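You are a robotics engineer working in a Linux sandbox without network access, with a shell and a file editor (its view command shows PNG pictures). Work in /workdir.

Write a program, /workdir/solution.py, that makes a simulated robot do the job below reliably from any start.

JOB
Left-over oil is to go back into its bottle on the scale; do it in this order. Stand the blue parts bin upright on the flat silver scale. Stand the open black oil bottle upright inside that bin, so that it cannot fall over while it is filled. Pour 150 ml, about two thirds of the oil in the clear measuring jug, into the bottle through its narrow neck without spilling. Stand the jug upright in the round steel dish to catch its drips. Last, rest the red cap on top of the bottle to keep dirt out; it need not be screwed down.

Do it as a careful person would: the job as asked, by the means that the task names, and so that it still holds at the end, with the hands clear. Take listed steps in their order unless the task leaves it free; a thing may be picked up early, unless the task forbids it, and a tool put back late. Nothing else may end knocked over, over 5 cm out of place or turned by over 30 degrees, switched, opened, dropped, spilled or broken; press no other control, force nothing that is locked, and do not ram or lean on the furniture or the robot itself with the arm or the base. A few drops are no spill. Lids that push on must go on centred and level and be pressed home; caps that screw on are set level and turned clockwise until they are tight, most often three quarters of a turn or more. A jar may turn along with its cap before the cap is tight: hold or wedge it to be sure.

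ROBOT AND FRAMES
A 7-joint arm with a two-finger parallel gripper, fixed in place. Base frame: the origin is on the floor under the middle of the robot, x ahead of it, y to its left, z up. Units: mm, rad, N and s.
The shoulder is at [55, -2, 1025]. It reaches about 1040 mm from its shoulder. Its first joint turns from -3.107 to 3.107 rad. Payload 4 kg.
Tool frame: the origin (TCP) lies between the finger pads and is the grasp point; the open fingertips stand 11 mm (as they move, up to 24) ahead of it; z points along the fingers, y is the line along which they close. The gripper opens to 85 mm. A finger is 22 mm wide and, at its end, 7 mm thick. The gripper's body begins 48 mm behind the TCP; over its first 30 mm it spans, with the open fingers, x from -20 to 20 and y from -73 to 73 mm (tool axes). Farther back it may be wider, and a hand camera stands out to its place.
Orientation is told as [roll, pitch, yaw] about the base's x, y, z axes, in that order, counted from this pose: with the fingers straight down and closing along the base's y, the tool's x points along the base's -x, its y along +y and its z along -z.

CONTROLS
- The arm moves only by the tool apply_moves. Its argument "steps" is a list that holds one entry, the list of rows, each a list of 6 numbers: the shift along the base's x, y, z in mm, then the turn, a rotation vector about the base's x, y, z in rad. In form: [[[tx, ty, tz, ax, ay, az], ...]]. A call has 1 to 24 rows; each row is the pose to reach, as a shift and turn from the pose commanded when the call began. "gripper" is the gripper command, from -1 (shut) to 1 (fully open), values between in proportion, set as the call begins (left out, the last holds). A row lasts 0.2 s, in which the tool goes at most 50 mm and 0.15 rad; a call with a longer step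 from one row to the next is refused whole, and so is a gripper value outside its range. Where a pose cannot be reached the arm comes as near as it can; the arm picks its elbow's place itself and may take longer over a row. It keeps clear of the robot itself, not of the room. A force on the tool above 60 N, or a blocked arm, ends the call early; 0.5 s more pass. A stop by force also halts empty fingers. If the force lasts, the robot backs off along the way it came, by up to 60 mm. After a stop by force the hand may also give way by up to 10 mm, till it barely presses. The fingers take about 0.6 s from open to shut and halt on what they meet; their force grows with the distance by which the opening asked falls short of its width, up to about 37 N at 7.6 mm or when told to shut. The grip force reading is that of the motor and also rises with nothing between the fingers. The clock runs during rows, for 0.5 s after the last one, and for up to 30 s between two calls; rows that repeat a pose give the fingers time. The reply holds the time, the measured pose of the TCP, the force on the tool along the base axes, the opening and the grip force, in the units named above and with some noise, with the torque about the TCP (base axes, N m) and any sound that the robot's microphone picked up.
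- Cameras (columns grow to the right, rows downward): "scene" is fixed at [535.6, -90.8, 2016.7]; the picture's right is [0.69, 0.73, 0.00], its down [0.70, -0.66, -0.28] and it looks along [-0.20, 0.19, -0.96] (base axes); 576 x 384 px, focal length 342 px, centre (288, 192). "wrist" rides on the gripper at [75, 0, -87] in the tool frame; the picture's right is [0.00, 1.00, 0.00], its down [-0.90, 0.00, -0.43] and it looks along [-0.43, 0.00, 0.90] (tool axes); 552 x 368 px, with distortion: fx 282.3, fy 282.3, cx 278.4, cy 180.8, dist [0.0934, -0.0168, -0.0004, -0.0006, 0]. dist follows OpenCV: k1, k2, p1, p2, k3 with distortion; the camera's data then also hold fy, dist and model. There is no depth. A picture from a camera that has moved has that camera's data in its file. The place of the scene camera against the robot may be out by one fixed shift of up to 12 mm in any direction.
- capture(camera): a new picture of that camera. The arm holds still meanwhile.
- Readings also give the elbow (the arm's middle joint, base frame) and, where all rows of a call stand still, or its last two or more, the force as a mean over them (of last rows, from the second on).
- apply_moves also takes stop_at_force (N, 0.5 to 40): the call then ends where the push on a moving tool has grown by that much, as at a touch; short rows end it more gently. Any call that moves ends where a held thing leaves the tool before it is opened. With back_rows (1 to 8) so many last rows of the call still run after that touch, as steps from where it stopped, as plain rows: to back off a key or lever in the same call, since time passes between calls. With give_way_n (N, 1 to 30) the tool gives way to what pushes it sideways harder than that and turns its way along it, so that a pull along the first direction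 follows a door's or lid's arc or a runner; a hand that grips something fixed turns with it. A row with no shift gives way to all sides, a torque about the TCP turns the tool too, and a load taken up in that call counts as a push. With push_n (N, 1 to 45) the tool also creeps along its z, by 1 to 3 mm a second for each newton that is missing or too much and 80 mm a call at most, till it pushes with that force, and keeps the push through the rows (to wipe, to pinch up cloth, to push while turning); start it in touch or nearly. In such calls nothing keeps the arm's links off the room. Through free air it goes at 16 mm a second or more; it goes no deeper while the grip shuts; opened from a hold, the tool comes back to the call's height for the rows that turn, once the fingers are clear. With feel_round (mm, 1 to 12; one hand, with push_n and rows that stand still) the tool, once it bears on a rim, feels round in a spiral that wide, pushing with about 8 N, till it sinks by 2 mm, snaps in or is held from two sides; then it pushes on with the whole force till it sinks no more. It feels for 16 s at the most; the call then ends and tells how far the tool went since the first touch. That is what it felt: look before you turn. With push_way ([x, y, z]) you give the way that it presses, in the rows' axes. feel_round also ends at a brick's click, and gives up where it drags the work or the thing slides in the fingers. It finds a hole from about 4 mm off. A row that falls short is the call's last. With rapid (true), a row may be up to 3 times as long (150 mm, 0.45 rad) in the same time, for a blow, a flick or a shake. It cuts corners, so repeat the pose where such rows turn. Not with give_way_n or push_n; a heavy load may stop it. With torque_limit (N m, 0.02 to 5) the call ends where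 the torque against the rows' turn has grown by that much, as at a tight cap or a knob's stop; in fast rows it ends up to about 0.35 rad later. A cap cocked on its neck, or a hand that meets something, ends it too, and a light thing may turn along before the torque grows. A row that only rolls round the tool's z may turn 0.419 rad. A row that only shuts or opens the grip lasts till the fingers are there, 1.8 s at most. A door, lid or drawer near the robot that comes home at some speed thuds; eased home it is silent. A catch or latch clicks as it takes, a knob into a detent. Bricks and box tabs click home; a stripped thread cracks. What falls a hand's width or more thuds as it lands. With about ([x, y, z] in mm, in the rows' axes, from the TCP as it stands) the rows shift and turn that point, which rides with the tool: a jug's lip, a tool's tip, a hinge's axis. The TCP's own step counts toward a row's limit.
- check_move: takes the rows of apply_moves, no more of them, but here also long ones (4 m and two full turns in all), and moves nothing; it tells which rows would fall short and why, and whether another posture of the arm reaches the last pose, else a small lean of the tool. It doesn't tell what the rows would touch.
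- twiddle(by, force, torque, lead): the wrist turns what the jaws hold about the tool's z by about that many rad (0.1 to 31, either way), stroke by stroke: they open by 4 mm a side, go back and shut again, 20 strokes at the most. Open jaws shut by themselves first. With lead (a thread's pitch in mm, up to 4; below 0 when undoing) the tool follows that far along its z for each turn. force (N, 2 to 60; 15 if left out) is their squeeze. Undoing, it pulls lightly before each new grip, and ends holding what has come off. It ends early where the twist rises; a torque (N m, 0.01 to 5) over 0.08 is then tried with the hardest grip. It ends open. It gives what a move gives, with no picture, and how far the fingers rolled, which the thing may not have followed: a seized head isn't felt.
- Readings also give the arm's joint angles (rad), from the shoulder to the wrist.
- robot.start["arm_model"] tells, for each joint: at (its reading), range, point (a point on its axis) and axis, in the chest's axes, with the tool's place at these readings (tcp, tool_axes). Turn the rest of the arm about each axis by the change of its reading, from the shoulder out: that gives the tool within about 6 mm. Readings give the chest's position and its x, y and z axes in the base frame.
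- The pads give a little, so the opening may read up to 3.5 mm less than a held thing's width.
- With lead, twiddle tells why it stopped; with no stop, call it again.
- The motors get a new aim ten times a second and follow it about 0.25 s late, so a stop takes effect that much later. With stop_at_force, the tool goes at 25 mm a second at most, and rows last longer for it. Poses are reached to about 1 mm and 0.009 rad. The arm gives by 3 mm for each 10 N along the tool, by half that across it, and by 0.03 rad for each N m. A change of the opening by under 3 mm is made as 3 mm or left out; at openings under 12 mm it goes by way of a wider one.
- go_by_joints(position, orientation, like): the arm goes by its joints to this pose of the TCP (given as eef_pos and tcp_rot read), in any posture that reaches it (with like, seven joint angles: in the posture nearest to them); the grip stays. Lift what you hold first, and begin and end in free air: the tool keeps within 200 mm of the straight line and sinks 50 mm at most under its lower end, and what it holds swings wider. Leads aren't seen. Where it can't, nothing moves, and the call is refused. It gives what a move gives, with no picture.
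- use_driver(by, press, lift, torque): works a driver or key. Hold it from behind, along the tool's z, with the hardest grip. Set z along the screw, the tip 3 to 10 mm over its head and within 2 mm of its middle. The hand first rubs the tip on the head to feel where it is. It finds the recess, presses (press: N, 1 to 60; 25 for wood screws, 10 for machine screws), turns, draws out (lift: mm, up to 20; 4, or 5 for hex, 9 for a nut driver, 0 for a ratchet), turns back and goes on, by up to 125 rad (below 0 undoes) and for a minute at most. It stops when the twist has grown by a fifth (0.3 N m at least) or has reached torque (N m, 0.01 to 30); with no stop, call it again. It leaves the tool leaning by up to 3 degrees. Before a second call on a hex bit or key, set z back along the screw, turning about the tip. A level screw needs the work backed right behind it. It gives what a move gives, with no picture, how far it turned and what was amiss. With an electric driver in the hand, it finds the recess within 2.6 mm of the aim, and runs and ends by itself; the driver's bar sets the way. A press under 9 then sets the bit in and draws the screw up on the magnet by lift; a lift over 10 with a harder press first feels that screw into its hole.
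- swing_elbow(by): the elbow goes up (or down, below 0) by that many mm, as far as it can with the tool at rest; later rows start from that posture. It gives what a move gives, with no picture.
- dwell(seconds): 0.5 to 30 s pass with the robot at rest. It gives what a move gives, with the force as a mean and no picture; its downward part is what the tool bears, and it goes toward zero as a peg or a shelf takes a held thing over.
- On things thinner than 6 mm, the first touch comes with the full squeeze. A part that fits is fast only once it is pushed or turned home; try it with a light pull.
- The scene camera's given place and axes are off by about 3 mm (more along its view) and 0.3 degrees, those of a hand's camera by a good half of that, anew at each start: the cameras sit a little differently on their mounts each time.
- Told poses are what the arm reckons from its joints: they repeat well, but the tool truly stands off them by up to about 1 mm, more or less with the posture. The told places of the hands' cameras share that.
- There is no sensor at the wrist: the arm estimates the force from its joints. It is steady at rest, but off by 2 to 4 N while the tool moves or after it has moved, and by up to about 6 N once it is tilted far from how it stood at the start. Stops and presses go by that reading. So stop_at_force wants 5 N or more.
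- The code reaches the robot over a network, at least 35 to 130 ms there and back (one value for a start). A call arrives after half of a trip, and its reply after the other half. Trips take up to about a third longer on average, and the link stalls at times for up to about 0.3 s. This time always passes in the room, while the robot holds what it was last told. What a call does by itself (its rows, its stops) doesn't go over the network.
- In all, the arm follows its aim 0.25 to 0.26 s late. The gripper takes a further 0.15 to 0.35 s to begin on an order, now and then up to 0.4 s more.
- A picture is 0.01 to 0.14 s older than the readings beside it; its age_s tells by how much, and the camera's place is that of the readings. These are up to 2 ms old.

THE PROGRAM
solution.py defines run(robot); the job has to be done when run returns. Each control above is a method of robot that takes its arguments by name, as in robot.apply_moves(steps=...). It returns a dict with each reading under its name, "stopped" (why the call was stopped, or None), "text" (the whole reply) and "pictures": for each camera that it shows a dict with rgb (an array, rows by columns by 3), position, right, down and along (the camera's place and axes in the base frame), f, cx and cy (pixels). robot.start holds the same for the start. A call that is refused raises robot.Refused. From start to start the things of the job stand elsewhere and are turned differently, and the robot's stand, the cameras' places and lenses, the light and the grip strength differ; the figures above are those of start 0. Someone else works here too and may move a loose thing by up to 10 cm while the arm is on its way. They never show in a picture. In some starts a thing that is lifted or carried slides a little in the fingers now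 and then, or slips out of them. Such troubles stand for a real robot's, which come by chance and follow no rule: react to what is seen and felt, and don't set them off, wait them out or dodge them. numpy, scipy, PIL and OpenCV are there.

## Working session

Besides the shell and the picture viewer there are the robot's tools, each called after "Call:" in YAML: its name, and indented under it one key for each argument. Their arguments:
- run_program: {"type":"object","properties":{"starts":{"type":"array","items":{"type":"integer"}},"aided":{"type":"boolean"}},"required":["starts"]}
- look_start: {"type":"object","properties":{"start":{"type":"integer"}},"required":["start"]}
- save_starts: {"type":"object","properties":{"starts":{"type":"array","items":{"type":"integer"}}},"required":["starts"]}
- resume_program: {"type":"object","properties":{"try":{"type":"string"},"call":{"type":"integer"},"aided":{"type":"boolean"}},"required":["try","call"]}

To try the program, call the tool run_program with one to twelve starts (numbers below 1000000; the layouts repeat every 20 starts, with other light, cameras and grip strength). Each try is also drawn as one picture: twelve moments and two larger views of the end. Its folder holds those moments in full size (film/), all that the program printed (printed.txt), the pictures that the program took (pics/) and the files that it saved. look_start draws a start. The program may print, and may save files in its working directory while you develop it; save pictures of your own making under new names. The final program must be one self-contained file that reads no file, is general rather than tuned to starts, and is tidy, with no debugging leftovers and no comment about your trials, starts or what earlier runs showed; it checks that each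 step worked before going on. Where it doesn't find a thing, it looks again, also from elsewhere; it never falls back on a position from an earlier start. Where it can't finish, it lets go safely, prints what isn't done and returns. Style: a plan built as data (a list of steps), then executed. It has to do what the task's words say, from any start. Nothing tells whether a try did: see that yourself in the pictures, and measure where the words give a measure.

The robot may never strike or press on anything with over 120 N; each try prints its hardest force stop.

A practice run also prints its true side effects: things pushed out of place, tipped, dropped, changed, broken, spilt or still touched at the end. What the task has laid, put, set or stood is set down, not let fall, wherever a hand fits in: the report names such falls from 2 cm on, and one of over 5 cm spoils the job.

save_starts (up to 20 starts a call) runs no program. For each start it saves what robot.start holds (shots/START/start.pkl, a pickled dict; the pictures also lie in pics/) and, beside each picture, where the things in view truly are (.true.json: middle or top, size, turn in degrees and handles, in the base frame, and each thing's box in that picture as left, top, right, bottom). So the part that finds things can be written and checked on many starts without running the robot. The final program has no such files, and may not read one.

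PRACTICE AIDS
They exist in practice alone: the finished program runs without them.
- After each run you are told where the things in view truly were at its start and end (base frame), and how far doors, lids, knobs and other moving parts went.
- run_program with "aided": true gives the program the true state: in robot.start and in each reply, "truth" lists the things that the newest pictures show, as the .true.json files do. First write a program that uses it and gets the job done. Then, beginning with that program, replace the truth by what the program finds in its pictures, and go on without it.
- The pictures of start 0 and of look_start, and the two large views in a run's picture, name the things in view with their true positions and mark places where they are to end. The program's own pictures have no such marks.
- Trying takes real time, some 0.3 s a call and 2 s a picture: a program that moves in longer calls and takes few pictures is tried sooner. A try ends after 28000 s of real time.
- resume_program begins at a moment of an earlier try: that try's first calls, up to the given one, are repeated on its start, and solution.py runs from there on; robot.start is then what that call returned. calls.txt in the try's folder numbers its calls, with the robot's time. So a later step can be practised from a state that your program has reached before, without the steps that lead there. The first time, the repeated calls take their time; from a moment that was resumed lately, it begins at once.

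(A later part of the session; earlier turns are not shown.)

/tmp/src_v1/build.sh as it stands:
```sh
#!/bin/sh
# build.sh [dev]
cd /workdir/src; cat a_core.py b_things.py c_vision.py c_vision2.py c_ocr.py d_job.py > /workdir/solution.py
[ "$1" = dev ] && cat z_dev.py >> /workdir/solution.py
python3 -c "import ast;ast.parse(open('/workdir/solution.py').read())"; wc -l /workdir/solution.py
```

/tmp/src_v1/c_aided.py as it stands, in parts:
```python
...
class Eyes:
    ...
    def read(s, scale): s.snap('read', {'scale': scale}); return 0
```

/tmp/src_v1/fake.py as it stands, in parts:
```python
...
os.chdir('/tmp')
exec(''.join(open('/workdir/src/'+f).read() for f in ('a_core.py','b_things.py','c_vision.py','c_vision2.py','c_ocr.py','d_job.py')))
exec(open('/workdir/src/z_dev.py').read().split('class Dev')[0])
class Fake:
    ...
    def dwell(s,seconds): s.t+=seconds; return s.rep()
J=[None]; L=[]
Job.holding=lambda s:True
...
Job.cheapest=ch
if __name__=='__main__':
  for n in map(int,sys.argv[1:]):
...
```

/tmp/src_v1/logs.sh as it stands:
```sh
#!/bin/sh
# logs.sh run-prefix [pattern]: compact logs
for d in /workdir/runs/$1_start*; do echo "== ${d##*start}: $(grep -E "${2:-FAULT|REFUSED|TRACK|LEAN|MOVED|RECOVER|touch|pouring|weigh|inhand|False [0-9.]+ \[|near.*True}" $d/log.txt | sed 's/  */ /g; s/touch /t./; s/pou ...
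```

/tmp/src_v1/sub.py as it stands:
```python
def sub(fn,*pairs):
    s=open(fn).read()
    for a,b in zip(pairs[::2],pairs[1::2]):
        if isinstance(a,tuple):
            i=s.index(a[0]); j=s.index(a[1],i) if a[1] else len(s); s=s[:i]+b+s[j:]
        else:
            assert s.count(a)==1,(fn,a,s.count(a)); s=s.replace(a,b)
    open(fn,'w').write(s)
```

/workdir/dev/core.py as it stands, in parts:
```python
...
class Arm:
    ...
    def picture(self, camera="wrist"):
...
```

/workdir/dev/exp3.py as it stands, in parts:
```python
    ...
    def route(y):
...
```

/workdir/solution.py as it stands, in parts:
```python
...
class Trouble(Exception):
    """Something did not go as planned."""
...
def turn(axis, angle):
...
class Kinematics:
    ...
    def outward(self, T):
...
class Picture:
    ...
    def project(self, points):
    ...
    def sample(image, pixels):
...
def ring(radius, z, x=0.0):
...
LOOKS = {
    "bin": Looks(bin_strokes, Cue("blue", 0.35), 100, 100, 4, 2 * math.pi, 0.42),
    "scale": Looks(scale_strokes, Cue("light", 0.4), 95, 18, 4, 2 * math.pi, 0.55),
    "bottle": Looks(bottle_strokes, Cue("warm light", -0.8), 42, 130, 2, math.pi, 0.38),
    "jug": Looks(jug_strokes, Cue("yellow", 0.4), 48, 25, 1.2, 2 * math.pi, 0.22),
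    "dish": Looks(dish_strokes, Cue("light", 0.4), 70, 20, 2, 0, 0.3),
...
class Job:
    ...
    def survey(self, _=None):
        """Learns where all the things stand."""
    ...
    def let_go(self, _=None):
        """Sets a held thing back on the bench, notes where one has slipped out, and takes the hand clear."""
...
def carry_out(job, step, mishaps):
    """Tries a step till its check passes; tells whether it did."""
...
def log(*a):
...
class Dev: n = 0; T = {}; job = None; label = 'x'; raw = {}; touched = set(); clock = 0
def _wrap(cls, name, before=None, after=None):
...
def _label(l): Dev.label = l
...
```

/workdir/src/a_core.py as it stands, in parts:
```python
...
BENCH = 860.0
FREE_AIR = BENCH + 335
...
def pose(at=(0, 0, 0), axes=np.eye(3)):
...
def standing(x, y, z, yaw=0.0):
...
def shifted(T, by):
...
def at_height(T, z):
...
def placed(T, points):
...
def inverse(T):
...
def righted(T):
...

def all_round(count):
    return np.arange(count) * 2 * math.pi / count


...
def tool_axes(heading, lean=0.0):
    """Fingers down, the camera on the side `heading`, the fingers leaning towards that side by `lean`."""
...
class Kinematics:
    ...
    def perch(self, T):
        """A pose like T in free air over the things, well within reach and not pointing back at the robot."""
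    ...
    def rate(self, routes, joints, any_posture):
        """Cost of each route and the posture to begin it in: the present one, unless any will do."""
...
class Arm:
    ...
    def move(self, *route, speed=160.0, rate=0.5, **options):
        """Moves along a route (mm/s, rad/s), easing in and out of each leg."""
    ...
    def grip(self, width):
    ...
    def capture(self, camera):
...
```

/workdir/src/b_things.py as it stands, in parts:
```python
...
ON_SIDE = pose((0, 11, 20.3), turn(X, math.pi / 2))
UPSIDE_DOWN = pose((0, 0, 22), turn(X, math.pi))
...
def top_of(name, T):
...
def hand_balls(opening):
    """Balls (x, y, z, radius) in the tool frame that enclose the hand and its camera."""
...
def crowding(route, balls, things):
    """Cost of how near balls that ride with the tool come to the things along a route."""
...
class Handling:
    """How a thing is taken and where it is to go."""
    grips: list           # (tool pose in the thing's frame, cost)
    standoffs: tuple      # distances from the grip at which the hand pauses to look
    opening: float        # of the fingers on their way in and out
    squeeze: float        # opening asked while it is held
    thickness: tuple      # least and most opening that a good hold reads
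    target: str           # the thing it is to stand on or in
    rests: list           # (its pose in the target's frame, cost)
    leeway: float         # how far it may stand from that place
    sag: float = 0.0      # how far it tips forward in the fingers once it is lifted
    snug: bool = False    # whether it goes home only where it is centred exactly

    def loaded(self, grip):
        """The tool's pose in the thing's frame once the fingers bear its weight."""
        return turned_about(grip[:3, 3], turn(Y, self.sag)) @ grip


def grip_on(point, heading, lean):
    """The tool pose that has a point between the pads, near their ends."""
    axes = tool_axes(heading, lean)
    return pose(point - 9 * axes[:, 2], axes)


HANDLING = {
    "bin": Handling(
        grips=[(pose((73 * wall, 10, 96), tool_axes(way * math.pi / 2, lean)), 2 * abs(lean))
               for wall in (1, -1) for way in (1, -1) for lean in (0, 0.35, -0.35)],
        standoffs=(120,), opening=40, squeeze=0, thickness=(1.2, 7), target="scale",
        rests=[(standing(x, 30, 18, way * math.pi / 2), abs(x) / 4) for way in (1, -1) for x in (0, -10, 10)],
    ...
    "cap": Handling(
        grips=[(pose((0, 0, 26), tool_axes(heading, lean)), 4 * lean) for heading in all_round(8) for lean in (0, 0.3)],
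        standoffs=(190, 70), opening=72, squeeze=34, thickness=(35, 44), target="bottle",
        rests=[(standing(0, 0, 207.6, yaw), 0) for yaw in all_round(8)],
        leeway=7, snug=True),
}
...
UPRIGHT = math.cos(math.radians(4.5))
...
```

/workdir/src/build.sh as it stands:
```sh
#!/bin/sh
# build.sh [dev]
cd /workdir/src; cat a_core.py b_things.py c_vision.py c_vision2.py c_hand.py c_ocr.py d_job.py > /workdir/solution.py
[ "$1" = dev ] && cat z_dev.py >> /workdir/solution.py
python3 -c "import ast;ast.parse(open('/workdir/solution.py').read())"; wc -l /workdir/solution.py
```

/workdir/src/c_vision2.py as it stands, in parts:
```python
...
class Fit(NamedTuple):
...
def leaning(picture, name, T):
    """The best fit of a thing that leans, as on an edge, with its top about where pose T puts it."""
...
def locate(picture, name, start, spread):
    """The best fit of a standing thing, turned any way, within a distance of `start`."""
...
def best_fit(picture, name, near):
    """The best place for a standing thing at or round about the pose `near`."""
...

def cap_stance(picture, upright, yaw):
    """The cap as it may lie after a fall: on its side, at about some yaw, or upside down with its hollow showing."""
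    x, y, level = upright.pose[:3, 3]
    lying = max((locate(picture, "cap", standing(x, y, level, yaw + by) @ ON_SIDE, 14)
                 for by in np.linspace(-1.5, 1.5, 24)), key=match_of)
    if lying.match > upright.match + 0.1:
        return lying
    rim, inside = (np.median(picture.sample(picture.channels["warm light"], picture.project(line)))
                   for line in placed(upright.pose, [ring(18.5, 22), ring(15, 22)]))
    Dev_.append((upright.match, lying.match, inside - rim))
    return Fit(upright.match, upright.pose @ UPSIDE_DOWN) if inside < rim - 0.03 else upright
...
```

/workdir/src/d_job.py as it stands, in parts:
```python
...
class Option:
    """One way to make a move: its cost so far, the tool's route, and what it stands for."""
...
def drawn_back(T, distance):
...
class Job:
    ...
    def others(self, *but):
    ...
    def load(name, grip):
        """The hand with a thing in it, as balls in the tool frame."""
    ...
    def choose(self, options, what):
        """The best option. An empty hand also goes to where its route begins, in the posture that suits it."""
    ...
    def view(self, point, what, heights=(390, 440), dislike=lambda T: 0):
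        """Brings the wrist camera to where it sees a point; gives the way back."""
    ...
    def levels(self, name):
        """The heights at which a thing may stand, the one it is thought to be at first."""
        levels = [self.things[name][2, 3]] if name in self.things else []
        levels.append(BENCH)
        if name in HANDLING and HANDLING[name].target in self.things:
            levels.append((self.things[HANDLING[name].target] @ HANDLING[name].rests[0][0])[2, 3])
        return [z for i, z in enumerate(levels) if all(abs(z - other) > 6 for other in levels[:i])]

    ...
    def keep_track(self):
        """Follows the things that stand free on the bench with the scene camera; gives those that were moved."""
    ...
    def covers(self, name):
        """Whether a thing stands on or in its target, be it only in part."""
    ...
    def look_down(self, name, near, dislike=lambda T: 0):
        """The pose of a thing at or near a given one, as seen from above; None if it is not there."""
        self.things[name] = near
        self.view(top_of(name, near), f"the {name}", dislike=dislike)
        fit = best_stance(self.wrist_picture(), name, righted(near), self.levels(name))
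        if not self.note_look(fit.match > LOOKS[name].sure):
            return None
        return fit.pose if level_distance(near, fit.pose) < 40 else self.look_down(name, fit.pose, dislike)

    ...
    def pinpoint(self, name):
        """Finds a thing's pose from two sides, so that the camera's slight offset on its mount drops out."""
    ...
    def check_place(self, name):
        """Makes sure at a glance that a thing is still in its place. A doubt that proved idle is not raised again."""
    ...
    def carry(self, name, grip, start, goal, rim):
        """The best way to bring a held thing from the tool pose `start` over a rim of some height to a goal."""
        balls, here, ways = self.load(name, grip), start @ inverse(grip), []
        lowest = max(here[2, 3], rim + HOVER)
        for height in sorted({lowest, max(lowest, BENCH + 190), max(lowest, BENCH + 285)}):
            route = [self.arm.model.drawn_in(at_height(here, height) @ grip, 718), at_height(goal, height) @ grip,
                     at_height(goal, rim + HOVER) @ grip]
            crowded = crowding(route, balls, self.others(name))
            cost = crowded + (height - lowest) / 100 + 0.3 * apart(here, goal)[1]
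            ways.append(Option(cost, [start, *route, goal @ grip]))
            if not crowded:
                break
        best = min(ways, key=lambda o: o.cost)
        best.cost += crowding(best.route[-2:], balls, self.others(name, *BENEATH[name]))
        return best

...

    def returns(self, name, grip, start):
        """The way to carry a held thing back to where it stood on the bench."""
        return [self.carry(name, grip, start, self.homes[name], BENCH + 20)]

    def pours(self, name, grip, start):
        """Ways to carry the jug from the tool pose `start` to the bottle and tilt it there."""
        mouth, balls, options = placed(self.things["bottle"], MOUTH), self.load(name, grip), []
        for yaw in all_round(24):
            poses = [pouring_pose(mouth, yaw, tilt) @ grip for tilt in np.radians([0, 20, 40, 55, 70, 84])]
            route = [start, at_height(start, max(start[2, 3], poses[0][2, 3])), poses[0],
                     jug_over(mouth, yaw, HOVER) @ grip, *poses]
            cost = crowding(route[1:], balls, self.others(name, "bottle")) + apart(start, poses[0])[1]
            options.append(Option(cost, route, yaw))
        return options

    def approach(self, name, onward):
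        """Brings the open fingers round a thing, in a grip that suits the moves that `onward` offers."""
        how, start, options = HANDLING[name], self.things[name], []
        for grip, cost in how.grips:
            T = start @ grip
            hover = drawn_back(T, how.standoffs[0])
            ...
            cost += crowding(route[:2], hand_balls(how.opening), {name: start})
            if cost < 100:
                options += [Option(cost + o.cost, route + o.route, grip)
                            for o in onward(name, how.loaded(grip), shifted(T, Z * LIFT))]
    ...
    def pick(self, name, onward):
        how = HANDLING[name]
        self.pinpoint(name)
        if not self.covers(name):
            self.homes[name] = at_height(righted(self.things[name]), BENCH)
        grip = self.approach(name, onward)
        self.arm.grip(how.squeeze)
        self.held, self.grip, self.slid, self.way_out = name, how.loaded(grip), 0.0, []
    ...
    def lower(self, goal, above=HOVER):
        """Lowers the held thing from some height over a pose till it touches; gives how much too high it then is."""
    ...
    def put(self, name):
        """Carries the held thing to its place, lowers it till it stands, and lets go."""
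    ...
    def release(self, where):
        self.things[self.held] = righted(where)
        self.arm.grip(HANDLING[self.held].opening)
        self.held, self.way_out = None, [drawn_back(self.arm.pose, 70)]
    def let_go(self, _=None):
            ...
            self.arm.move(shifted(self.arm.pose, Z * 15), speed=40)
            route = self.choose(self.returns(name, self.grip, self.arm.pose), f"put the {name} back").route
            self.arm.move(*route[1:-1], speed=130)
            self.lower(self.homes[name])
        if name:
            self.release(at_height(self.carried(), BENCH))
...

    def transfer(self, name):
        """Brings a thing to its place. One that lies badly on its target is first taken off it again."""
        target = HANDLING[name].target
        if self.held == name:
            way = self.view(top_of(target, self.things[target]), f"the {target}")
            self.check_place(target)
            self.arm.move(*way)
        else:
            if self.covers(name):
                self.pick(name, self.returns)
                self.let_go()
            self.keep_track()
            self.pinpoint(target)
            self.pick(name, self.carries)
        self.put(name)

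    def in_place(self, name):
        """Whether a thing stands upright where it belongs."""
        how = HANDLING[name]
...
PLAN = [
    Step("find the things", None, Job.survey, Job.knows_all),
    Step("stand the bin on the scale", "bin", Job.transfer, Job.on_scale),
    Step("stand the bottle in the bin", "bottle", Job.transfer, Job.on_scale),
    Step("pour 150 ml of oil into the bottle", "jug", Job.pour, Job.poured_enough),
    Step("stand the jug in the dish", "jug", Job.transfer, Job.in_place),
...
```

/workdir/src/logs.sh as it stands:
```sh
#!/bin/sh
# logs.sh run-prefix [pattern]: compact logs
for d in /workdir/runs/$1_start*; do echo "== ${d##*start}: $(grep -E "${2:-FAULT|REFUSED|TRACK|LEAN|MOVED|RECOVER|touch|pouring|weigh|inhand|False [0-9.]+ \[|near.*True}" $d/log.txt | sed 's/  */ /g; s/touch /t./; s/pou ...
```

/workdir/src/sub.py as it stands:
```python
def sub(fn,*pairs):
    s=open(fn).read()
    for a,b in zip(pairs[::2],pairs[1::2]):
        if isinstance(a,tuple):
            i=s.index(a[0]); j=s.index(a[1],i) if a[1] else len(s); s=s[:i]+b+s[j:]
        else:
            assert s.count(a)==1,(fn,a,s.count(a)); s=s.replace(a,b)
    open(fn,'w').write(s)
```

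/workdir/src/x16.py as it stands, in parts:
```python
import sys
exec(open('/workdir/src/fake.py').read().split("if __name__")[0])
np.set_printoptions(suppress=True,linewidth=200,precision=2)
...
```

```bash
cd /workdir/src; export OMP_NUM_THREADS=1; python3 - <<'E'
from sub import sub
sub('c_vision2.py',('def cap_stance',None),'''def cap_stance(picture, upright, axis):
    """The cap as it may lie after a fall: upside down with its hollow showing, or on its side, likeliest along `axis`."""
    if upright.match < 0.8:
        fits = [locate(picture, "cap", upright.pose @ standing(0, 0, 0, yaw) @ ON_SIDE, 14) for yaw in all_round(48)]
        lying = max(fits, key=lambda fit: fit.match + 0.1 * np.sign(fit.pose[:3, 2] @ axis))
        if lying.match > upright.match + 0.1:
            return lying
    rim, inside = (np.median(picture.sample(picture.channels["warm light"], picture.project(line)))
                   for line in placed(upright.pose, [ring(18.5, 22), ring(15, 22)]))
    return Fit(upright.match, upright.pose @ UPSIDE_DOWN) if inside < rim - 0.03 else upright


def best_stance(picture, name, near, levels):
    """The best fit of a thing that stands on one of the levels (likeliest the first), or else leans or lies."""
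    fits = (best_fit(picture, name, at_height(righted(near), level)) for level in levels)
    if name == "cap":
        fits = (cap_stance(picture, fit, near[:3, 2].round(2)) for fit in fits)
    best = next(fits)
    if best.match > LOOKS[name].sure + 0.2:
        return best
    best = max([best] + [fit for fit in fits if fit.match > 1.15 * best.match], key=match_of)
    if not LOOKS[name].period:
        return best
    tipped = max((leaning(picture, name, T) for T in (righted(near), best.pose)), key=match_of)
    return tipped if tipped.pose[2, 2] < UPRIGHT and tipped.match > best.match + 0.08 else best
''')
sub('c_vision2.py','near[:3, 2].round(2)','near[:3, 2] * fallen(near)','''"""The cap as it may lie after a fall: upside down with its hollow showing, or on its side, likeliest along `axis`."""''',
'''"""The cap as it may lie after a fall: on its side, likeliest along `axis`, or upside down and showing hollow."""''')
sub('a_core.py','''def all_round(count):''','''def fallen(T):
    return T[2, 2] < 0.5


def all_round(count):''')
sub('b_things.py','''def grip_on(point, heading, lean):
    """The tool pose that has a point between the pads, near their ends."""
    axes = tool_axes(heading, lean)
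    return pose(point - 9 * axes[:, 2], axes)
''','''def grip_on(point, heading, lean, ahead=9):
    """The tool pose that has a point between the pads, near their ends."""
    axes = tool_axes(heading, lean)
    return pose(point - ahead * axes[:, 2], axes)


def workable(T):
    """Whether the tool points down enough, with its fingers side by side, to take or leave a thing on a surface."""
    return T[2, 2] < -0.32 and abs(T[2, 1]) < 0.35
''',
'''        grips=[(pose((0, 0, 26), tool_axes(heading, lean)), 4 * lean) for heading in all_round(8) for lean in (0, 0.3)],
''','''        grips=[(pose((0, 0, 26), tool_axes(heading, lean)), 4 * abs(lean))
               for heading in all_round(8) for lean in (0, 0.3, -0.3)]
        + [(grip_on(11 * Z, heading, 0.95 + quarters, ahead=21), 5)
           for heading in all_round(8) for quarters in all_round(4)],
''')
sub('d_job.py',
'''        levels = [self.things[name][2, 3]] if name in self.things else []
''','''        levels = [self.things[name][2, 3]] if name in self.things and not fallen(self.things[name]) else []
''',
'name, righted(near), self.levels(name))','name, near, self.levels(name))',
'''        balls, here, ways = self.load(name, grip), start @ inverse(grip), []
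''','''        if not workable(goal @ grip):
            return Option(math.inf, [], goal)
        balls, here, ways = self.load(name, grip), start @ inverse(grip), []
''','ways.append(Option(cost, [start, *route, goal @ grip]))','ways.append(Option(cost, [start, *route, goal @ grip], goal))',
('    def returns','    def pours'),'''    def returns(self, name, grip, start):
        """Ways to carry a held thing back to the bench. A cap held upside down can at first only be laid on its side."""
        goals = [self.homes[name]]
        if name == "cap":
            lays = [np.eye(4)] if workable(grip) else [ON_SIDE @ standing(0, 0, 0, spin) for spin in all_round(8)]
            goals = [goals[0] @ standing(0, 0, 0, yaw) @ lay for yaw in all_round(8) for lay in lays]
        return [self.carry(name, grip, start, goal, BENCH + 20) for goal in goals]

''',
'''            if cost < 100:
                options += [Option(cost + o''','''            if cost < 100 and workable(T):
                options += [Option(cost + o''',
'''        if not self.covers(name):
            self.homes''','''        if not self.covers(name) and not fallen(self.things[name]):
            self.homes''',
'''        self.things[self.held] = righted(where)
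''','''        self.things[self.held] = where if fallen(where) else righted(where)
''',
'''            route = self.choose(self.returns(name, self.grip, self.arm.pose), f"put the {name} back").route
            self.arm.move(*route[1:-1], speed=130)
            self.lower(self.homes[name])
''','''            best = self.choose(self.returns(name, self.grip, self.arm.pose), f"put the {name} back")
            self.arm.move(*best.route[1:-1], speed=130)
            self.lower(best.choice)
''',
'''One that lies badly on its target is first taken off it again."""''','''One that lies badly on its target, or upside down, is first set aside."""''',
'''            if self.covers(name):
                self.pick(name, self.returns)''','''            if self.covers(name) or fallen(self.things[name] @ ON_SIDE @ ON_SIDE) < fallen(self.things[name]):
                self.pick(name, self.returns)''')
sub('d_job.py','fallen(self.things[name] @ ON_SIDE @ ON_SIDE) < fallen(self.things[name])','self.things[name][2, 2] < -0.5')
E
./build.sh dev; awk 'length>120' ../solution.py | grep -v "^def _\|^_wrap\|log(" | head
cat > z_resume.py <<'E'

# ======== resume at the cap step (development only)
def _survey(s, _=None):
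    _label('survey'); s.arm.grip(85); s.arm.move(at_height(s.arm.pose, max(s.arm.pose[2, 3], FREE_AIR))); s.arm.capture('scene')
    d = pickle.load(open('@PKL@', 'rb')); s.things = dict(d['scene']); s.homes = dict(s.things); s.poured = 137
PLAN[:5] = [PLAN[0]._replace(do=_survey)]
E
python3 - <<'E'
import pickle
for n in ('46_near_cap','48_track_s','49_track_s'):
    d=pickle.load(open(f'/workdir/runs/032_start73211/p{n}.pkl','rb')); print(n,d['held'],d['scene']['cap'][:3,3],d['pose'][:3,3])
E
awk '$4=="capture"{n++; if(n>=47&&n<=51) print n,$0}' ../runs/032_start73211/calls.txt
```

```text
1675 /workdir/solution.py
        """Ways to carry a held thing back to the bench. A cap held upside down can at first only be laid on its side."""
NAMES = {'bin': 'parts bin', 'bottle': 'motor oil bottle', 'jug': 'measuring jug', 'cap': 'lid', 'scale': 'kitchen scale', 'dish': 'steel parts dish'}
        t = raw['kitchen scale pan']; out['scale'] = standing(*t['top'][:2], 860, math.radians(t['yaw'])) @ pose((0, -18, 0))
    rep = s.robot.capture(camera=camera); Dev.n += 1; j = Dev.job; now = true_poses(rep.get('truth')); Dev.raw = {t['name']: t for t in rep.get('truth') or []}
    pickle.dump(dict(pic=rep['pictures'][camera], pose=s.pose, joints=s.joints, width=s.width, truth=rep.get('truth'), all=dict(Dev.T), scene=dict(j.things), held=j.held, grip=j.grip), open(f'p{Dev.n:02d}_{Dev.label}{"_s" if camera == "scene" else ""}.pkl', 'wb'))
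        C = inverse(j.carried()); e = placed(C, t['centre']) - [14, 0, 72.5]; h = placed(C, t['handles'][0]) - [94.6, 0, 80]
46_near_cap None [657.12338694 233.84825125 860.        ] [ 617.4  194.8 1067.3]
48_track_s cap [657.12338694 233.84825125 860.        ] [657.2 233.7 926.6]
49_track_s None [593.11430239 266.11024753 860.        ] [ 578.5  251.6 1242.7]
47 163 349.1 s capture
48 164 349.2 s capture
49 166 351.7 s capture
50 168 354.9 s capture
51 170 356.1 s capture
```

```bash
cd /workdir/src; awk '$4=="capture"' ../runs/032_start73211/calls.txt | tail -27 | head -3; sed -n '284,296p' ../runs/032_start73211/calls.txt | tr '\n' ';'; python3 - <<'E'
from sub import sub
sub('d_job.py','''"""Ways to carry a held thing back to the bench. A cap held upside down can at first only be laid on its side."""''','''"""Ways to carry a held thing back to the bench. A cap held upside down is laid on its side."""''')
E
./build.sh dev; sed 's#@PKL@#/workdir/runs/032_start73211/p48_track_s.pkl#' z_resume.py >> ../solution.py
```

```text
286 553.7 s capture
291 561.6 s capture
295 568.0 s capture
284 551.9 s apply_moves;285 553.6 s apply_moves;286 553.7 s capture;287 556.5 s apply_moves;288 557.9 s apply_moves;289 560.0 s apply_moves;290 561.6 s apply_moves;291 561.6 s capture;292 564.7 s go_by_joints;293 566.8 s apply_moves;294 568.0 s apply_moves;295 568.0 s capture;296 570.9 s apply_moves;1675 /workdir/solution.py
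```

Call:
resume_program:
  try: "runs/032_start73211"
  call: 290
  aided: true

```text
start 73211: the program ran to its end; ended at 1025 s after 212 calls; force stops 0; side effects: none; picture: runs/036_start73211/film.png
truly, at the start (base frame, mm): parts bin middle [283.0, 453.0, 922.0], turned -45.0 degrees; kitchen scale pan top [451.0, 324.0, 878.0], turned -45.0 degrees; motor oil bottle middle [537.0, 141.0, 971.0], turned -45.0 degrees; tub top [283.0, 453.0, 864.0], turned -45.0 degrees; measuring jug middle [703.0, 46.0, 932.0], turned -45.0 degrees; dish top [827.0, -106.0, 874.0], turned -45.0 degrees; lid middle [658.0, 233.0, 871.0], turned -45.0 degrees; kitchen scale tare button middle [416.0, 211.0, 879.0], slid to -0.0 (shut 0.0, open 2.0); kitchen scale middle [438.0, 311.0, 869.0], turned -45.0 degrees
truly, at the end (base frame, mm): parts bin middle [452.0, 340.0, 940.0], turned 45.0 degrees; motor oil bottle middle [452.0, 340.0, 993.0], turned -48.0 degrees; measuring jug middle [824.0, -116.0, 946.0], turned -80.0 degrees; dish top [827.0, -106.0, 874.0], turned -45.0 degrees; lid middle [452.0, 340.0, 1100.0], turned -40.0 degrees; steel parts dish middle [827.0, -106.0, 881.0], turned -45.0 degrees
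truly, parts that move: kitchen scale tare button slides from 0 (shut) to 2 (open) mm: -0 at the start, -0 to -0 on the way, -0 at the end; shaft seal box lid turns from 0 (shut) to 150 (open) degrees: -0 at the start, -0 to -0 on the way, -0 at the end; repair kit box lid turns from 0 (shut) to 150 (open) degrees: -0 at the start, -0 to -0 on the way, -0 at the end; bearing box lid turns from 0 (shut) to 150 (open) degrees: -0 at the start, -0 to -0 on the way, -0 at the end
Could not yet rest the cap on the bottle: did not find the bottle.
Could not yet rest the cap on the bottle: did not find the bottle.
Could not yet rest the cap on the bottle: did not find the bottle.
Could not yet rest the cap on the bottle: did not find the bottle.
Could not yet rest the cap on the bottle: did not find the bottle.
Could not yet rest the cap on the bottle: did not find the bottle.
Poured 151 ml by the scale.
Not done: rest the cap on the bottle.
```

```bash
cd /workdir/runs/036_start73211; head -30 log.txt | cut -c1-150; ls | head -20 | tr '\n' ' '; head -3 calls.txt; wc -l calls.txt; cd ../../src; python3 -c "
import cv2; im=cv2.imread('../runs/036_start73211/film.png'); print(im.shape); cv2.imwrite('/tmp/m.png',cv2.resize(im,None,fx=1000/im.shape[1],fy=1000/im.shape[1],interpolation=cv2.INTER_AREA))"
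```

```text
look 3 bottle False 0.31 False 
look 4 bottle False 0.29 False 
look 5 bottle False 0.15 False 
look 18 bottle False 0.33 False 
look 20 bottle False 0.37 False 
look 21 bottle False 0.32 False 
look 22 bottle False 0.15 False 
look 36 bottle False 0.11 False 
look 37 bottle False 0.28 False 
look 38 bottle False 0.29 False 
look 52 bottle False 0.16 False 
look 53 bottle False 0.11 False 
look 54 bottle False 0.34 False 
look 68 bottle False 0.32 False 
look 69 bottle False 0.3 False 
look 70 bottle False 0.25 False 
look 84 bottle False 0.1 False 
look 85 bottle False 0.33 False 
look 86 bottle False 0.28 False 
calls.txt film film.png log.txt p01_survey_s.pkl p02_track_s.pkl p03_find_bottle.pkl p04_find_bottle.pkl p05_find_bottle.pkl p06_find_bottle_s.pkl p07_find_bottle.pkl p08_find_bottle_s.pkl p09_find_bottle.pkl p10_find_bottle_s.pkl p11_find_bottle.pkl p12_find_bottle_s.pkl p13_find_bottle.pkl p14_find_bottle_s.pkl p15_find_bottle.pkl p16_find_bottle_s.pkl 1 0.1 s capture
2 8.9 s capture
3 14.2 s apply_moves
502 calls.txt
(1000, 1280, 3)
```

View /tmp/m.png

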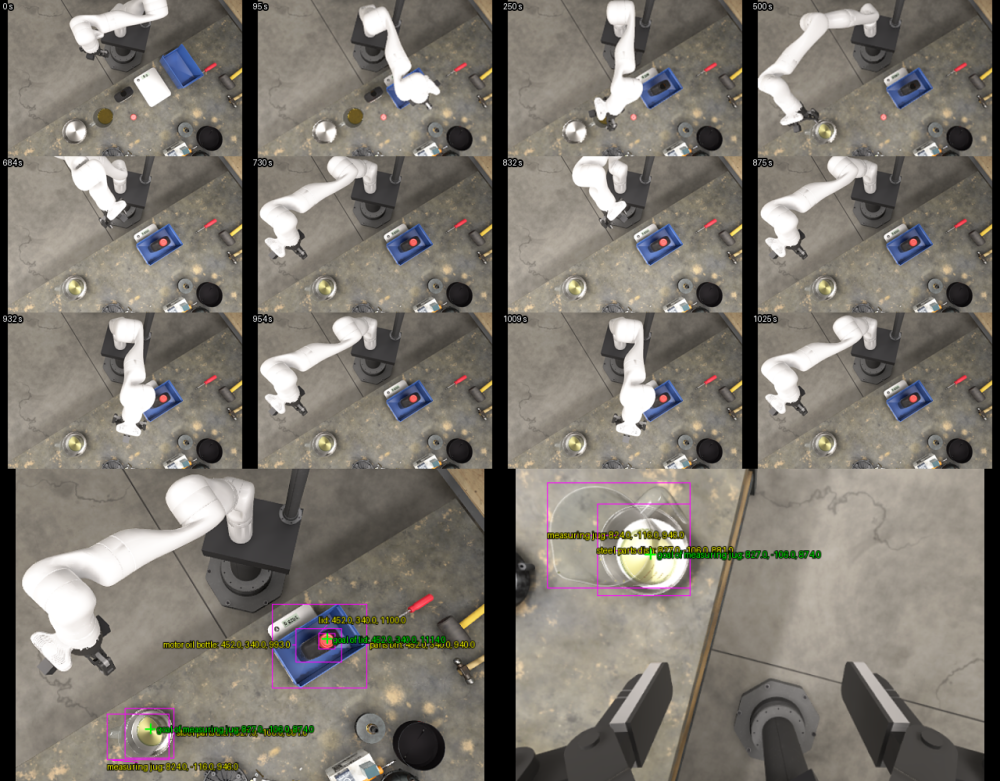

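```bash
cd /workdir/src; cat > z_capdrop.py <<'E'

# ======== cap drops (development only)
_rng = np.random.default_rng(int(_time.time() * 1000) % 2 ** 31)
def run(robot):
    job = Job(robot); mishaps = (Trouble, robot.Refused); job.survey(); home = job.homes['cap']
    for k in range(4):
        job.let_go(); job.pick('cap', job.returns); job.homes['cap'] = home
        over = at_height(home, BENCH + 285) @ job.grip; job.arm.move(at_height(job.arm.pose, over[2, 3]), pose(over[:3, 3], job.arm.pose[:3, :3]))
        job.arm.move(pose(over[:3, 3] - Z * _rng.uniform(120, 220), turn(job.arm.pose[:3, 1], _rng.choice([-.7, .7, 1.0])) @ job.arm.pose[:3, :3]))
        job.arm.grip(60); job.arm.grip(34); job.let_go(); job.arm.capture('scene'); t = Dev.raw.get('lid'); log('FAULT dropped', t and (t['centre'], t['tilt']))
        ok = carry_out(job, PLAN[-1], mishaps); t = Dev.raw.get('lid'); log('FAULT result', ok, t and (t['centre'], t['tilt']))
        if not ok: break
_wrap(Job, 'pinpoint', after=lambda s, r, n: n == 'cap' and log('FAULT sees', s.things[n][:3, 2].round(1), Dev.m, Dev.raw.get('lid', {}).get('tilt')))
E
./build.sh dev; cat z_capdrop.py >> ../solution.py
```

```text
1675 /workdir/solution.py
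```

Call:
run_program:
  starts: [200,207,113]
  aided: true

```text
start 200: the program ran to its end; ended at 320 s after 157 calls; force stops 0; side effects: none; picture: runs/037_start200/film.png
truly, at the start (base frame, mm): parts bin middle [141.0, 453.0, 922.0], turned -45.0 degrees; kitchen scale pan top [310.0, 324.0, 878.0], turned -45.0 degrees; motor oil bottle middle [396.0, 141.0, 971.0], turned -45.0 degrees; tub top [141.0, 453.0, 864.0], turned -45.0 degrees; measuring jug middle [562.0, 46.0, 932.0], turned -45.0 degrees; dish top [686.0, -106.0, 874.0], turned -45.0 degrees; lid middle [516.0, 233.0, 871.0], turned -45.0 degrees; kitchen scale tare button middle [275.0, 211.0, 879.0], slid to -0.0 (shut 0.0, open 2.0); steel parts dish middle [686.0, -106.0, 881.0], turned -45.0 degrees; kitchen scale middle [297.0, 311.0, 869.0], turned -45.0 degrees
truly, at the end (base frame, mm): parts bin middle [141.0, 453.0, 922.0], turned -45.0 degrees; kitchen scale pan top [310.0, 324.0, 878.0], turned -45.0 degrees; motor oil bottle middle [396.0, 141.0, 971.0], turned -45.0 degrees; tub top [141.0, 453.0, 864.0], turned -45.0 degrees; measuring jug middle [562.0, 46.0, 932.0], turned -45.0 degrees; dish top [686.0, -106.0, 874.0], turned -45.0 degrees; lid middle [523.0, 232.0, 880.0], turned -1.0 degrees; long brass screw middle [734.0, 259.0, 863.0], turned -121.0 degrees; flange nut middle [740.0, 251.0, 863.0], turned -45.0 degrees; kitchen scale tare button middle [275.0, 211.0, 879.0], slid to -0.0 (shut 0.0, open 2.0); chrome cap nut middle [753.0, 247.0, 868.0], turned -35.0 degrees; pump seal plate middle [794.0, 165.0, 894.0], turned -60.0 degrees; earth lug middle [767.0, 240.0, 866.0], turned -30.0 degrees; kitchen scale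 middle [297.0, 311.0, 869.0], turned -45.0 degrees; small spacer middle [691.0, 383.0, 863.0], turned -31.0 degrees; bearing box lid middle [673.0, 499.0, 957.0], turned to -0.0 degrees (shut 0.0, open 150.0)
truly, parts that move: kitchen scale tare button slides from 0 (shut) to 2 (open) mm: -0 at the start, -0 to -0 on the way, -0 at the end; bearing box lid turns from 0 (shut) to 150 (open) degrees: -0 at the start, -0 to -0 on the way, -0 at the end; shaft seal box lid turns from 0 (shut) to 150 (open) degrees: -0 at the start, -0 to -0 on the way, -0 at the end; repair kit box lid turns from 0 (shut) to 150 (open) degrees: -0 at the start, -0 to -0 on the way, -0 at the end; upper puller jaw turns from -6 (shut) to 28 (open) degrees: 21 at the start, 21 to 21 on the way, 21 at the end
Could not yet rest the cap on the bottle: found no way to take the cap.
Could not yet rest the cap on the bottle: the cap does not seem to be where it was.
Could not yet rest the cap on the bottle: found no way to take the cap.
Could not yet rest the cap on the bottle: found no way to take the cap.
Could not yet rest the cap on the bottle: found no way to take the cap.
Could not yet rest the cap on the bottle: found no way to take the cap.

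start 207: the program ran to its end; ended at 177 s after 87 calls; force stops 0; side effects: shelf motor oil/cap was dropped, not set down; picture: runs/037_start207/film.png
truly, at the start (base frame, mm): parts bin middle [177.0, 559.0, 922.0], turned -45.0 degrees; kitchen scale pan top [345.0, 430.0, 878.0], turned -45.0 degrees; motor oil bottle middle [431.0, 247.0, 971.0], turned -45.0 degrees; tub top [177.0, 559.0, 864.0], turned -45.0 degrees; measuring jug middle [597.0, 152.0, 932.0], turned -45.0 degrees; dish top [721.0, 0.0, 874.0], turned -45.0 degrees; lid middle [552.0, 339.0, 871.0], turned -45.0 degrees; kitchen scale tare button middle [310.0, 317.0, 879.0], slid to -0.0 (shut 0.0, open 2.0); steel parts dish middle [721.0, 0.0, 881.0], turned -45.0 degrees
truly, at the end (base frame, mm): parts bin middle [177.0, 559.0, 922.0], turned -45.0 degrees; kitchen scale pan top [345.0, 430.0, 878.0], turned -45.0 degrees; motor oil bottle middle [431.0, 247.0, 971.0], turned -45.0 degrees; tub top [177.0, 559.0, 864.0], turned -45.0 degrees; measuring jug middle [597.0, 152.0, 932.0], turned -45.0 degrees; dish top [721.0, 0.0, 874.0], turned -45.0 degrees; lid middle [662.0, 216.0, 871.0], turned 126.0 degrees; pump seal plate middle [829.0, 271.0, 894.0], turned -60.0 degrees; flange nut middle [776.0, 357.0, 863.0], turned -45.0 degrees; long brass screw middle [770.0, 365.0, 863.0], turned -121.0 degrees; chrome cap nut middle [789.0, 353.0, 868.0], turned -35.0 degrees; earth lug middle [802.0, 346.0, 866.0], turned -30.0 degrees; steel parts dish middle [721.0, 0.0, 881.0], turned -45.0 degrees; upper puller jaw middle [944.0, 318.0, 936.0], turned to 21.0 degrees (shut -6.0, open 28.0); small spacer middle [726.0, 489.0, 863.0], turned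 -31.0 degrees; yellow zinc screw middle [770.0, 474.0, 864.0], turned 15.0 degrees
truly, parts that move: kitchen scale tare button slides from 0 (shut) to 2 (open) mm: -0 at the start, -0 to -0 on the way, -0 at the end; repair kit box lid turns from 0 (shut) to 150 (open) degrees: -0 at the start, -0 to -0 on the way, -0 at the end; upper puller jaw turns from -6 (shut) to 28 (open) degrees: 21 at the start, 21 to 21 on the way, 21 at the end; front puller jaw turns from -6 (shut) to 28 (open) degrees: -0.3 at the start, -0.3 to -0.3 on the way, -0.3 at the end; puller spindle slides from -60 (shut) to 2 (open) mm: 0 at the start, 0 to 0 on the way, 0 at the end
Could not yet rest the cap on the bottle: found no way to take the cap.
Could not yet rest the cap on the bottle: found no way to take the cap.
Could not yet rest the cap on the bottle: found no way to take the cap.
Could not yet rest the cap on the bottle: found no way to take the cap.
Could not yet rest the cap on the bottle: found no way to take the cap.
Could not yet rest the cap on the bottle: found no way to take the cap.

start 113: the program crashed; ended at 478 s after 237 calls; force stops 0; side effects: shelf motor oil/cap was dropped, not set down; picture: runs/037_start113/film.png
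truly, at the start (base frame, mm): parts bin middle [141.0, 523.0, 922.0], turned -45.0 degrees; kitchen scale pan top [310.0, 395.0, 878.0], turned -45.0 degrees; motor oil bottle middle [396.0, 212.0, 971.0], turned -45.0 degrees; tub top [141.0, 523.0, 864.0], turned -45.0 degrees; measuring jug middle [562.0, 117.0, 932.0], turned -45.0 degrees; dish top [686.0, -35.0, 874.0], turned -45.0 degrees; lid middle [516.0, 304.0, 871.0], turned -45.0 degrees; kitchen scale tare button middle [275.0, 282.0, 879.0], slid to -0.0 (shut 0.0, open 2.0); steel parts dish middle [686.0, -35.0, 881.0], turned -45.0 degrees; kitchen scale middle [297.0, 382.0, 869.0], turned -45.0 degrees
truly, at the end (base frame, mm): parts bin middle [141.0, 523.0, 922.0], turned -45.0 degrees; kitchen scale pan top [310.0, 395.0, 878.0], turned -45.0 degrees; motor oil bottle middle [397.0, 216.0, 971.0], turned -45.0 degrees; tub top [141.0, 523.0, 864.0], turned -45.0 degrees; measuring jug middle [562.0, 117.0, 932.0], turned -45.0 degrees; dish top [686.0, -35.0, 874.0], turned -45.0 degrees; lid middle [425.0, 326.0, 871.0], turned -134.0 degrees; kitchen scale middle [297.0, 382.0, 869.0], turned -45.0 degrees; socket extension bar middle [746.0, 430.0, 866.0], turned -86.0 degrees; bearing box lid middle [673.0, 570.0, 957.0], turned to -0.0 degrees (shut 0.0, open 150.0); bearing box middle [674.0, 572.0, 949.0], turned -47.0 degrees; plastic wrapper middle [683.0, 570.0, 957.0], its own corners [[639.0, 584.0, 957.0], [693.0, 526.0, 952.0], [726.0, 557.0, 952.0], [672.0, 615.0, 957.0]], 100% lying open; pump seal plate middle [794.0, 236.0, 894.0], turned -60.0 degrees; repair kit box lid middle [651.0, 595.0, 940.0], turned to -0.0 degrees (shut 0.0, open 150.0); shaft seal box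 lid middle [626.0, 626.0, 992.0], turned to -0.0 degrees (shut 0.0, open 150.0); shaft seal box middle [628.0, 628.0, 967.0], turned -54.0 degrees
truly, parts that move: kitchen scale tare button slides from 0 (shut) to 2 (open) mm: -0 at the start, -0 to -0 on the way, -0 at the end; bearing box lid turns from 0 (shut) to 150 (open) degrees: -0 at the start, -0 to -0 on the way, -0 at the end; shaft seal box lid turns from 0 (shut) to 150 (open) degrees: -0 at the start, -0 to -0 on the way, -0 at the end; repair kit box lid turns from 0 (shut) to 150 (open) degrees: -0 at the start, -0 to -0 on the way, -0 at the end
Traceback (most recent call last):
  File "solution.py", line 1685, in run
    job.arm.grip(60); job.arm.grip(34); job.let_go(); job.arm.capture('scene'); t = Dev.raw.get('lid'); log('FAULT dropped', t and (t['centre'], t['tilt']))
                                        ~~~~~~~~~~^^
  File "solution.py", line 1629, in g
    r = f(s, *a, **k)
  File "solution.py", line 1447, in let_go
    self.back_out()
    ~~~~~~~~~~~~~^^
  File "solution.py", line 1126, in back_out
    self.arm.move(*way, speed=90)
    ~~~~~~~~~~~~~^^^^^^^^^^^^^^^^
  File "solution.py", line 264, in move
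    self.follow(between(self.pose, goal, share - 0.05 * np.sin(2 * math.pi * share)), **options)
    ~~~~~~~~~~~^^^^^^^^^^^^^^^^^^^^^^^^^^^^^^^^^^^^^^^^^^^^^^^^^^^^^^^^^^^^^^^^^^^^^^^^^^^^^^^^^
  File "solution.py", line 254, in follow
    stopped = self.play(poses, **options)
  File "solution.py", line 250, in play
    raise Trouble("the arm fell short of a pose")
<run_path>.Trouble: the arm fell short of a pose
```

```bash
cd /workdir/src; ./logs.sh 037 'FAULT|touch|RECOVER|False' | sed 's/FAULT //g'
```

```text
== 113: sees [0. 0. 1.] 0.83 0;RECOVER cap 34.5 [517. 311. 992.];dropped ([581.0, 311.0, 871.0], 0);sees [0. 0. 1.] 0.65 0;t.cap 0.0;result True ([396.0, 213.0, 1078.0], 0);sees [0. 0. 1.] 0.98 0;RECOVER cap 33.5 [517. 311. 970.];dropped ([516.0, 265.0, 871.0], 0);sees [0. 0. 1.] 0.7 0;t.cap 0.3;result True ([396.0, 213.0, 1078.0], 0);sees [0. 0. 1.] 0.95 0;RECOVER cap 34.5 [516. 312. 985.];dropped ([554.0, 316.0, 871.0], 0);sees [0. 0. 1.] 0.78 0;t.cap 0.1;result True ([396.0, 214.0, 1078.0], 0);sees [0. 0. 1.] 0.97 0;RECOVER cap 34.0 [517. 312. 1019.];
== 200: sees [0. 0. 1.] 0.97 0;RECOVER cap 34.0 [521. 234. 1034.];dropped ([580.0, 175.0, 871.0], 180);sees [0. -0. -1.] 0.96 180;sees [0. -0. -1.] 0.96 180;sees [0. -0. -1.] 0.97 180;RECOVER cap 38.3 [569. 187. 923.];t.cap -1.1;sees [0. -1. 0.] 0.68 90;sees [0. -1. 0.] 0.67 90;sees [0. -1. 0.] 0.67 90;sees [0. -1. 0.] 0.7 90;result False ([523.0, 232.0, 880.0], 90);
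== 207: sees [0. 0. 1.] 0.89 0;RECOVER cap 34.0 [556. 343. 995.];dropped ([662.0, 216.0, 871.0], 180);sees [0. -0. -1.] 0.96 180;sees [0. -0. -1.] 0.95 180;sees [0. -0. -1.] 0.95 180;sees [0. -0. -1.] 0.96 180;sees [0. -0. -1.] 0.96 180;sees [0. -0. -1.] 0.96 180;result False ([662.0, 216.0, 871.0], 180);
```

```bash
cd /workdir/src; export OMP_NUM_THREADS=1; cat > x25.py <<'E'
import glob,sys
exec(open('/workdir/src/fake.py').read().split("if __name__")[0].replace("'c_ocr.py'","'c_hand.py','c_ocr.py'"))
np.set_printoptions(suppress=True,linewidth=200,precision=2)
for r,n in(('200',0),('207',7)):
    f=sorted(glob.glob(f'/workdir/runs/037_start{r}/p*_find_cap.pkl'))[-1]; d=pickle.load(open(f,'rb')); job=Job(Fake(n)); job.things=d['scene']; job.homes=dict(job.things); job.homes['cap']=job.arm.robot.T['cap']; S=job.things['cap']; how=HANDLING['cap']
    for grip,cost in how.grips:
        T=S@grip
        if not workable(T): continue
        hover=drawn_back(T,190); route=[job.arm.model.perch(hover),hover,T]; os_=(job.carries if r=='200' else job.returns)('cap',grip,shifted(T,Z*40)); o=min(os_,key=lambda o:o.cost)
        print(r,T[:3,2],round(crowding(route,hand_balls(72),job.others('cap')),1),round(crowding(route[:2],hand_balls(72),{'cap':S}),1),round(o.cost,1),o.cost<100 and job.arm.model.rate([route+o.route for o in os_ if o.cost<100],job.arm.joints,True)[0].min().round(1))
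E
python3 x25.py
```

```text
200 [-0.   -0.58 -0.81] 0.0 0.0 inf False
200 [-0.    0.81 -0.58] 177.0 0.0 0.5 4.4
200 [-0.    0.58 -0.81] 158.1 0.0 0.5 5.2
200 [-0.   -0.81 -0.58] 0.0 0.0 inf False
207 [ 0.58 -0.   -0.81] 177.0 0.0 2.2 21.8
207 [-0.81 -0.   -0.58] 6.2 0.0 2.7 1832.2
207 [ 0.41 -0.41 -0.81] 148.0 0.0 2.3 889.7
207 [-0.58  0.58 -0.58] 129.8 0.0 2.5 1708.0
207 [ 0.   -0.58 -0.81] 118.3 0.0 2.8 736.1
207 [-0.    0.81 -0.58] 177.0 0.0 2.2 6.4
207 [-0.41 -0.41 -0.81] 0.5 0.0 2.8 1808.0
207 [ 0.58  0.58 -0.58] 177.0 0.0 2.2 6.8
207 [-0.58 -0.   -0.81] 8.1 0.0 2.7 1932.6
207 [ 0.81  0.   -0.58] 177.0 0.0 2.2 19.2
207 [-0.41  0.41 -0.81] 133.3 0.0 2.7 1300.5
207 [ 0.58 -0.58 -0.58] 133.3 0.0 2.2 11.9
207 [-0.    0.58 -0.81] 166.9 0.0 2.2 6.1
207 [ 0.   -0.81 -0.58] 115.7 0.0 2.8 1173.4
207 [ 0.41  0.41 -0.81] 177.0 0.0 2.2 10.3
207 [-0.58 -0.58 -0.58] 0.1 0.0 2.8 2006.4
```

```bash
cd /workdir/src; export OMP_NUM_THREADS=1; python3 - <<'E'
from sub import sub
sub('b_things.py',
('        grips=[(pose((0, 0, 26), tool_axes','        standoffs=(190, 70)'),'''        grips=[(grip_on(11 * Z, heading, lean + quarters, ahead), 4 * abs(lean)) for heading in all_round(8)
               for lean, ahead in ((0, 15), (0.3, 16), (-0.3, 16), (0.95, 21)) for quarters in all_round(4)],
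''',
'''        leeway=7, snug=True),''','''        leeway=7, snug=True,
        stances=[(np.eye(4), 0), (UPSIDE_DOWN, 22)] + [(ON_SIDE @ standing(0, 0, 0, a), 11) for a in all_round(8)]),''',
'''    snug: bool = False    # whether it goes home only where it is centred exactly
''','''    snug: bool = False    # whether it goes home only where it is centred exactly
    stances: list = None  # (how it may be laid on the bench, cost), if it can be righted step by step after a fall
''')
sub('d_job.py',
('    def returns','    def pours'),'''    def returns(self, name, grip, start):
        """Ways to carry a held thing back to where it stood on the bench, as near upright as the grip allows."""
        home, stances, options = self.homes[name], HANDLING[name].stances, []
        for yaw, (stance, cost) in itertools.product(all_round(8 if stances else 1), stances or [(np.eye(4), 0)]):
            options.append(self.carry(name, grip, start, home @ standing(0, 0, 0, yaw) @ stance, BENCH + 20))
            if options[-1].route:
                options[-1].cost += cost + self.hard_to_right(name, options[-1].choice)
        return options

    def hard_to_right(self, name, T):
        """Cost of reaching a thing on its side from the end that is to be its top."""
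        if abs(T[2, 2]) > 0.5:
            return 0
        tool = pose(T[:3, 3], tool_axes(math.atan2(-T[1, 2], -T[0, 2]), 0.95))
        crowded = crowding([drawn_back(tool, 190), tool], hand_balls(HANDLING[name].opening), self.others(name))
        return min(crowded, 12) + 10 * max(0, T[:3, 2] @ self.arm.model.outward(tool))

''',
('    def transfer','    def in_place'),'''    def transfer(self, name):
        """Brings a thing to its place. One that lies badly on its target, or has fallen over, is first set aside."""
        target = HANDLING[name].target
        if self.held == name:
            way = self.view(top_of(target, self.things[target]), f"the {target}")
            self.check_place(target)
            self.arm.move(*way)
        else:
            for _ in range(4):
                if self.covers(name) or fallen(self.things[name]):
                    self.pick(name, self.returns)
                    self.let_go()
            self.keep_track()
            self.pinpoint(target)
            self.pick(name, self.carries)
        self.put(name)

''',
'''        self.pinpoint(name)
        if not self.covers(name) and not fallen(self.things[name]):
''','''        self.pinpoint(name)
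        if fallen(self.things[name]) and onward != self.returns:
            raise Trouble(f"the {name} has fallen over")
        if not self.covers(name) and not fallen(self.things[name]):
''')
sub('z_capdrop.py',('def run(robot)','_wrap(Job'),'''def _drop(job, home):
        job.let_go(); job.pick('cap', job.returns); job.homes['cap'] = home
        over = at_height(home, BENCH + 285) @ job.grip; job.arm.move(at_height(job.arm.pose, over[2, 3]), pose(over[:3, 3], job.arm.pose[:3, :3]))
        job.arm.move(pose(over[:3, 3] - Z * _rng.uniform(20, 150), turn(job.arm.pose[:3, 1], _rng.choice([-.3, .3, .5])) @ job.arm.pose[:3, :3]))
        job.arm.grip(60); job.arm.grip(34); job.held = None; job.things['cap'] = home; job.arm.capture('scene'); t = Dev.raw.get('lid'); log('FAULT dropped', t and (t['centre'], t['tilt']))
def run(robot):
    job = Job(robot); mishaps = (Trouble, robot.Refused)
    for step in PLAN[:3] + PLAN[4:5]: carry_out(job, step, mishaps)
    home = job.homes['cap']
    for k in range(4):
        try: _drop(job, home)
        except mishaps as e: print('drop failed', e); continue
        ok = carry_out(job, PLAN[-1], mishaps); t = Dev.raw.get('lid'); log('FAULT result', ok, t and (t['centre'], t['tilt']))
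        if not ok: break
''')
E
./build.sh dev; cat z_capdrop.py >> ../solution.py; sed -i "s/.replace(\"'c_ocr.py'\",\"'c_hand.py','c_ocr.py'\")//" x25.py; sed -i "s/'c_ocr.py'/'c_hand.py','c_ocr.py'/" fake.py; sed -i "s/^J=\[None\]; L=\[\]/J=[None]; L=[]; LipWatch.shift_of=lambda *a:None/" fake.py; python3 fake.py 0 7
```

```text
1687 /workdir/solution.py
0 sim 496 cpu 25 worst 1.7 room 52 swing 33 take bin:4.1+0.5 carry bin:4.1+0.0 L.dish:4.7+0.5
7 sim 497 cpu 26 worst 0.6 room 46 swing 35 L.scale:4.4+2.4 take bin:4.8+0.3 carry bin:4.1+0.0 L.dish:5.5+0.6 L.cap:5.2+0.5
```

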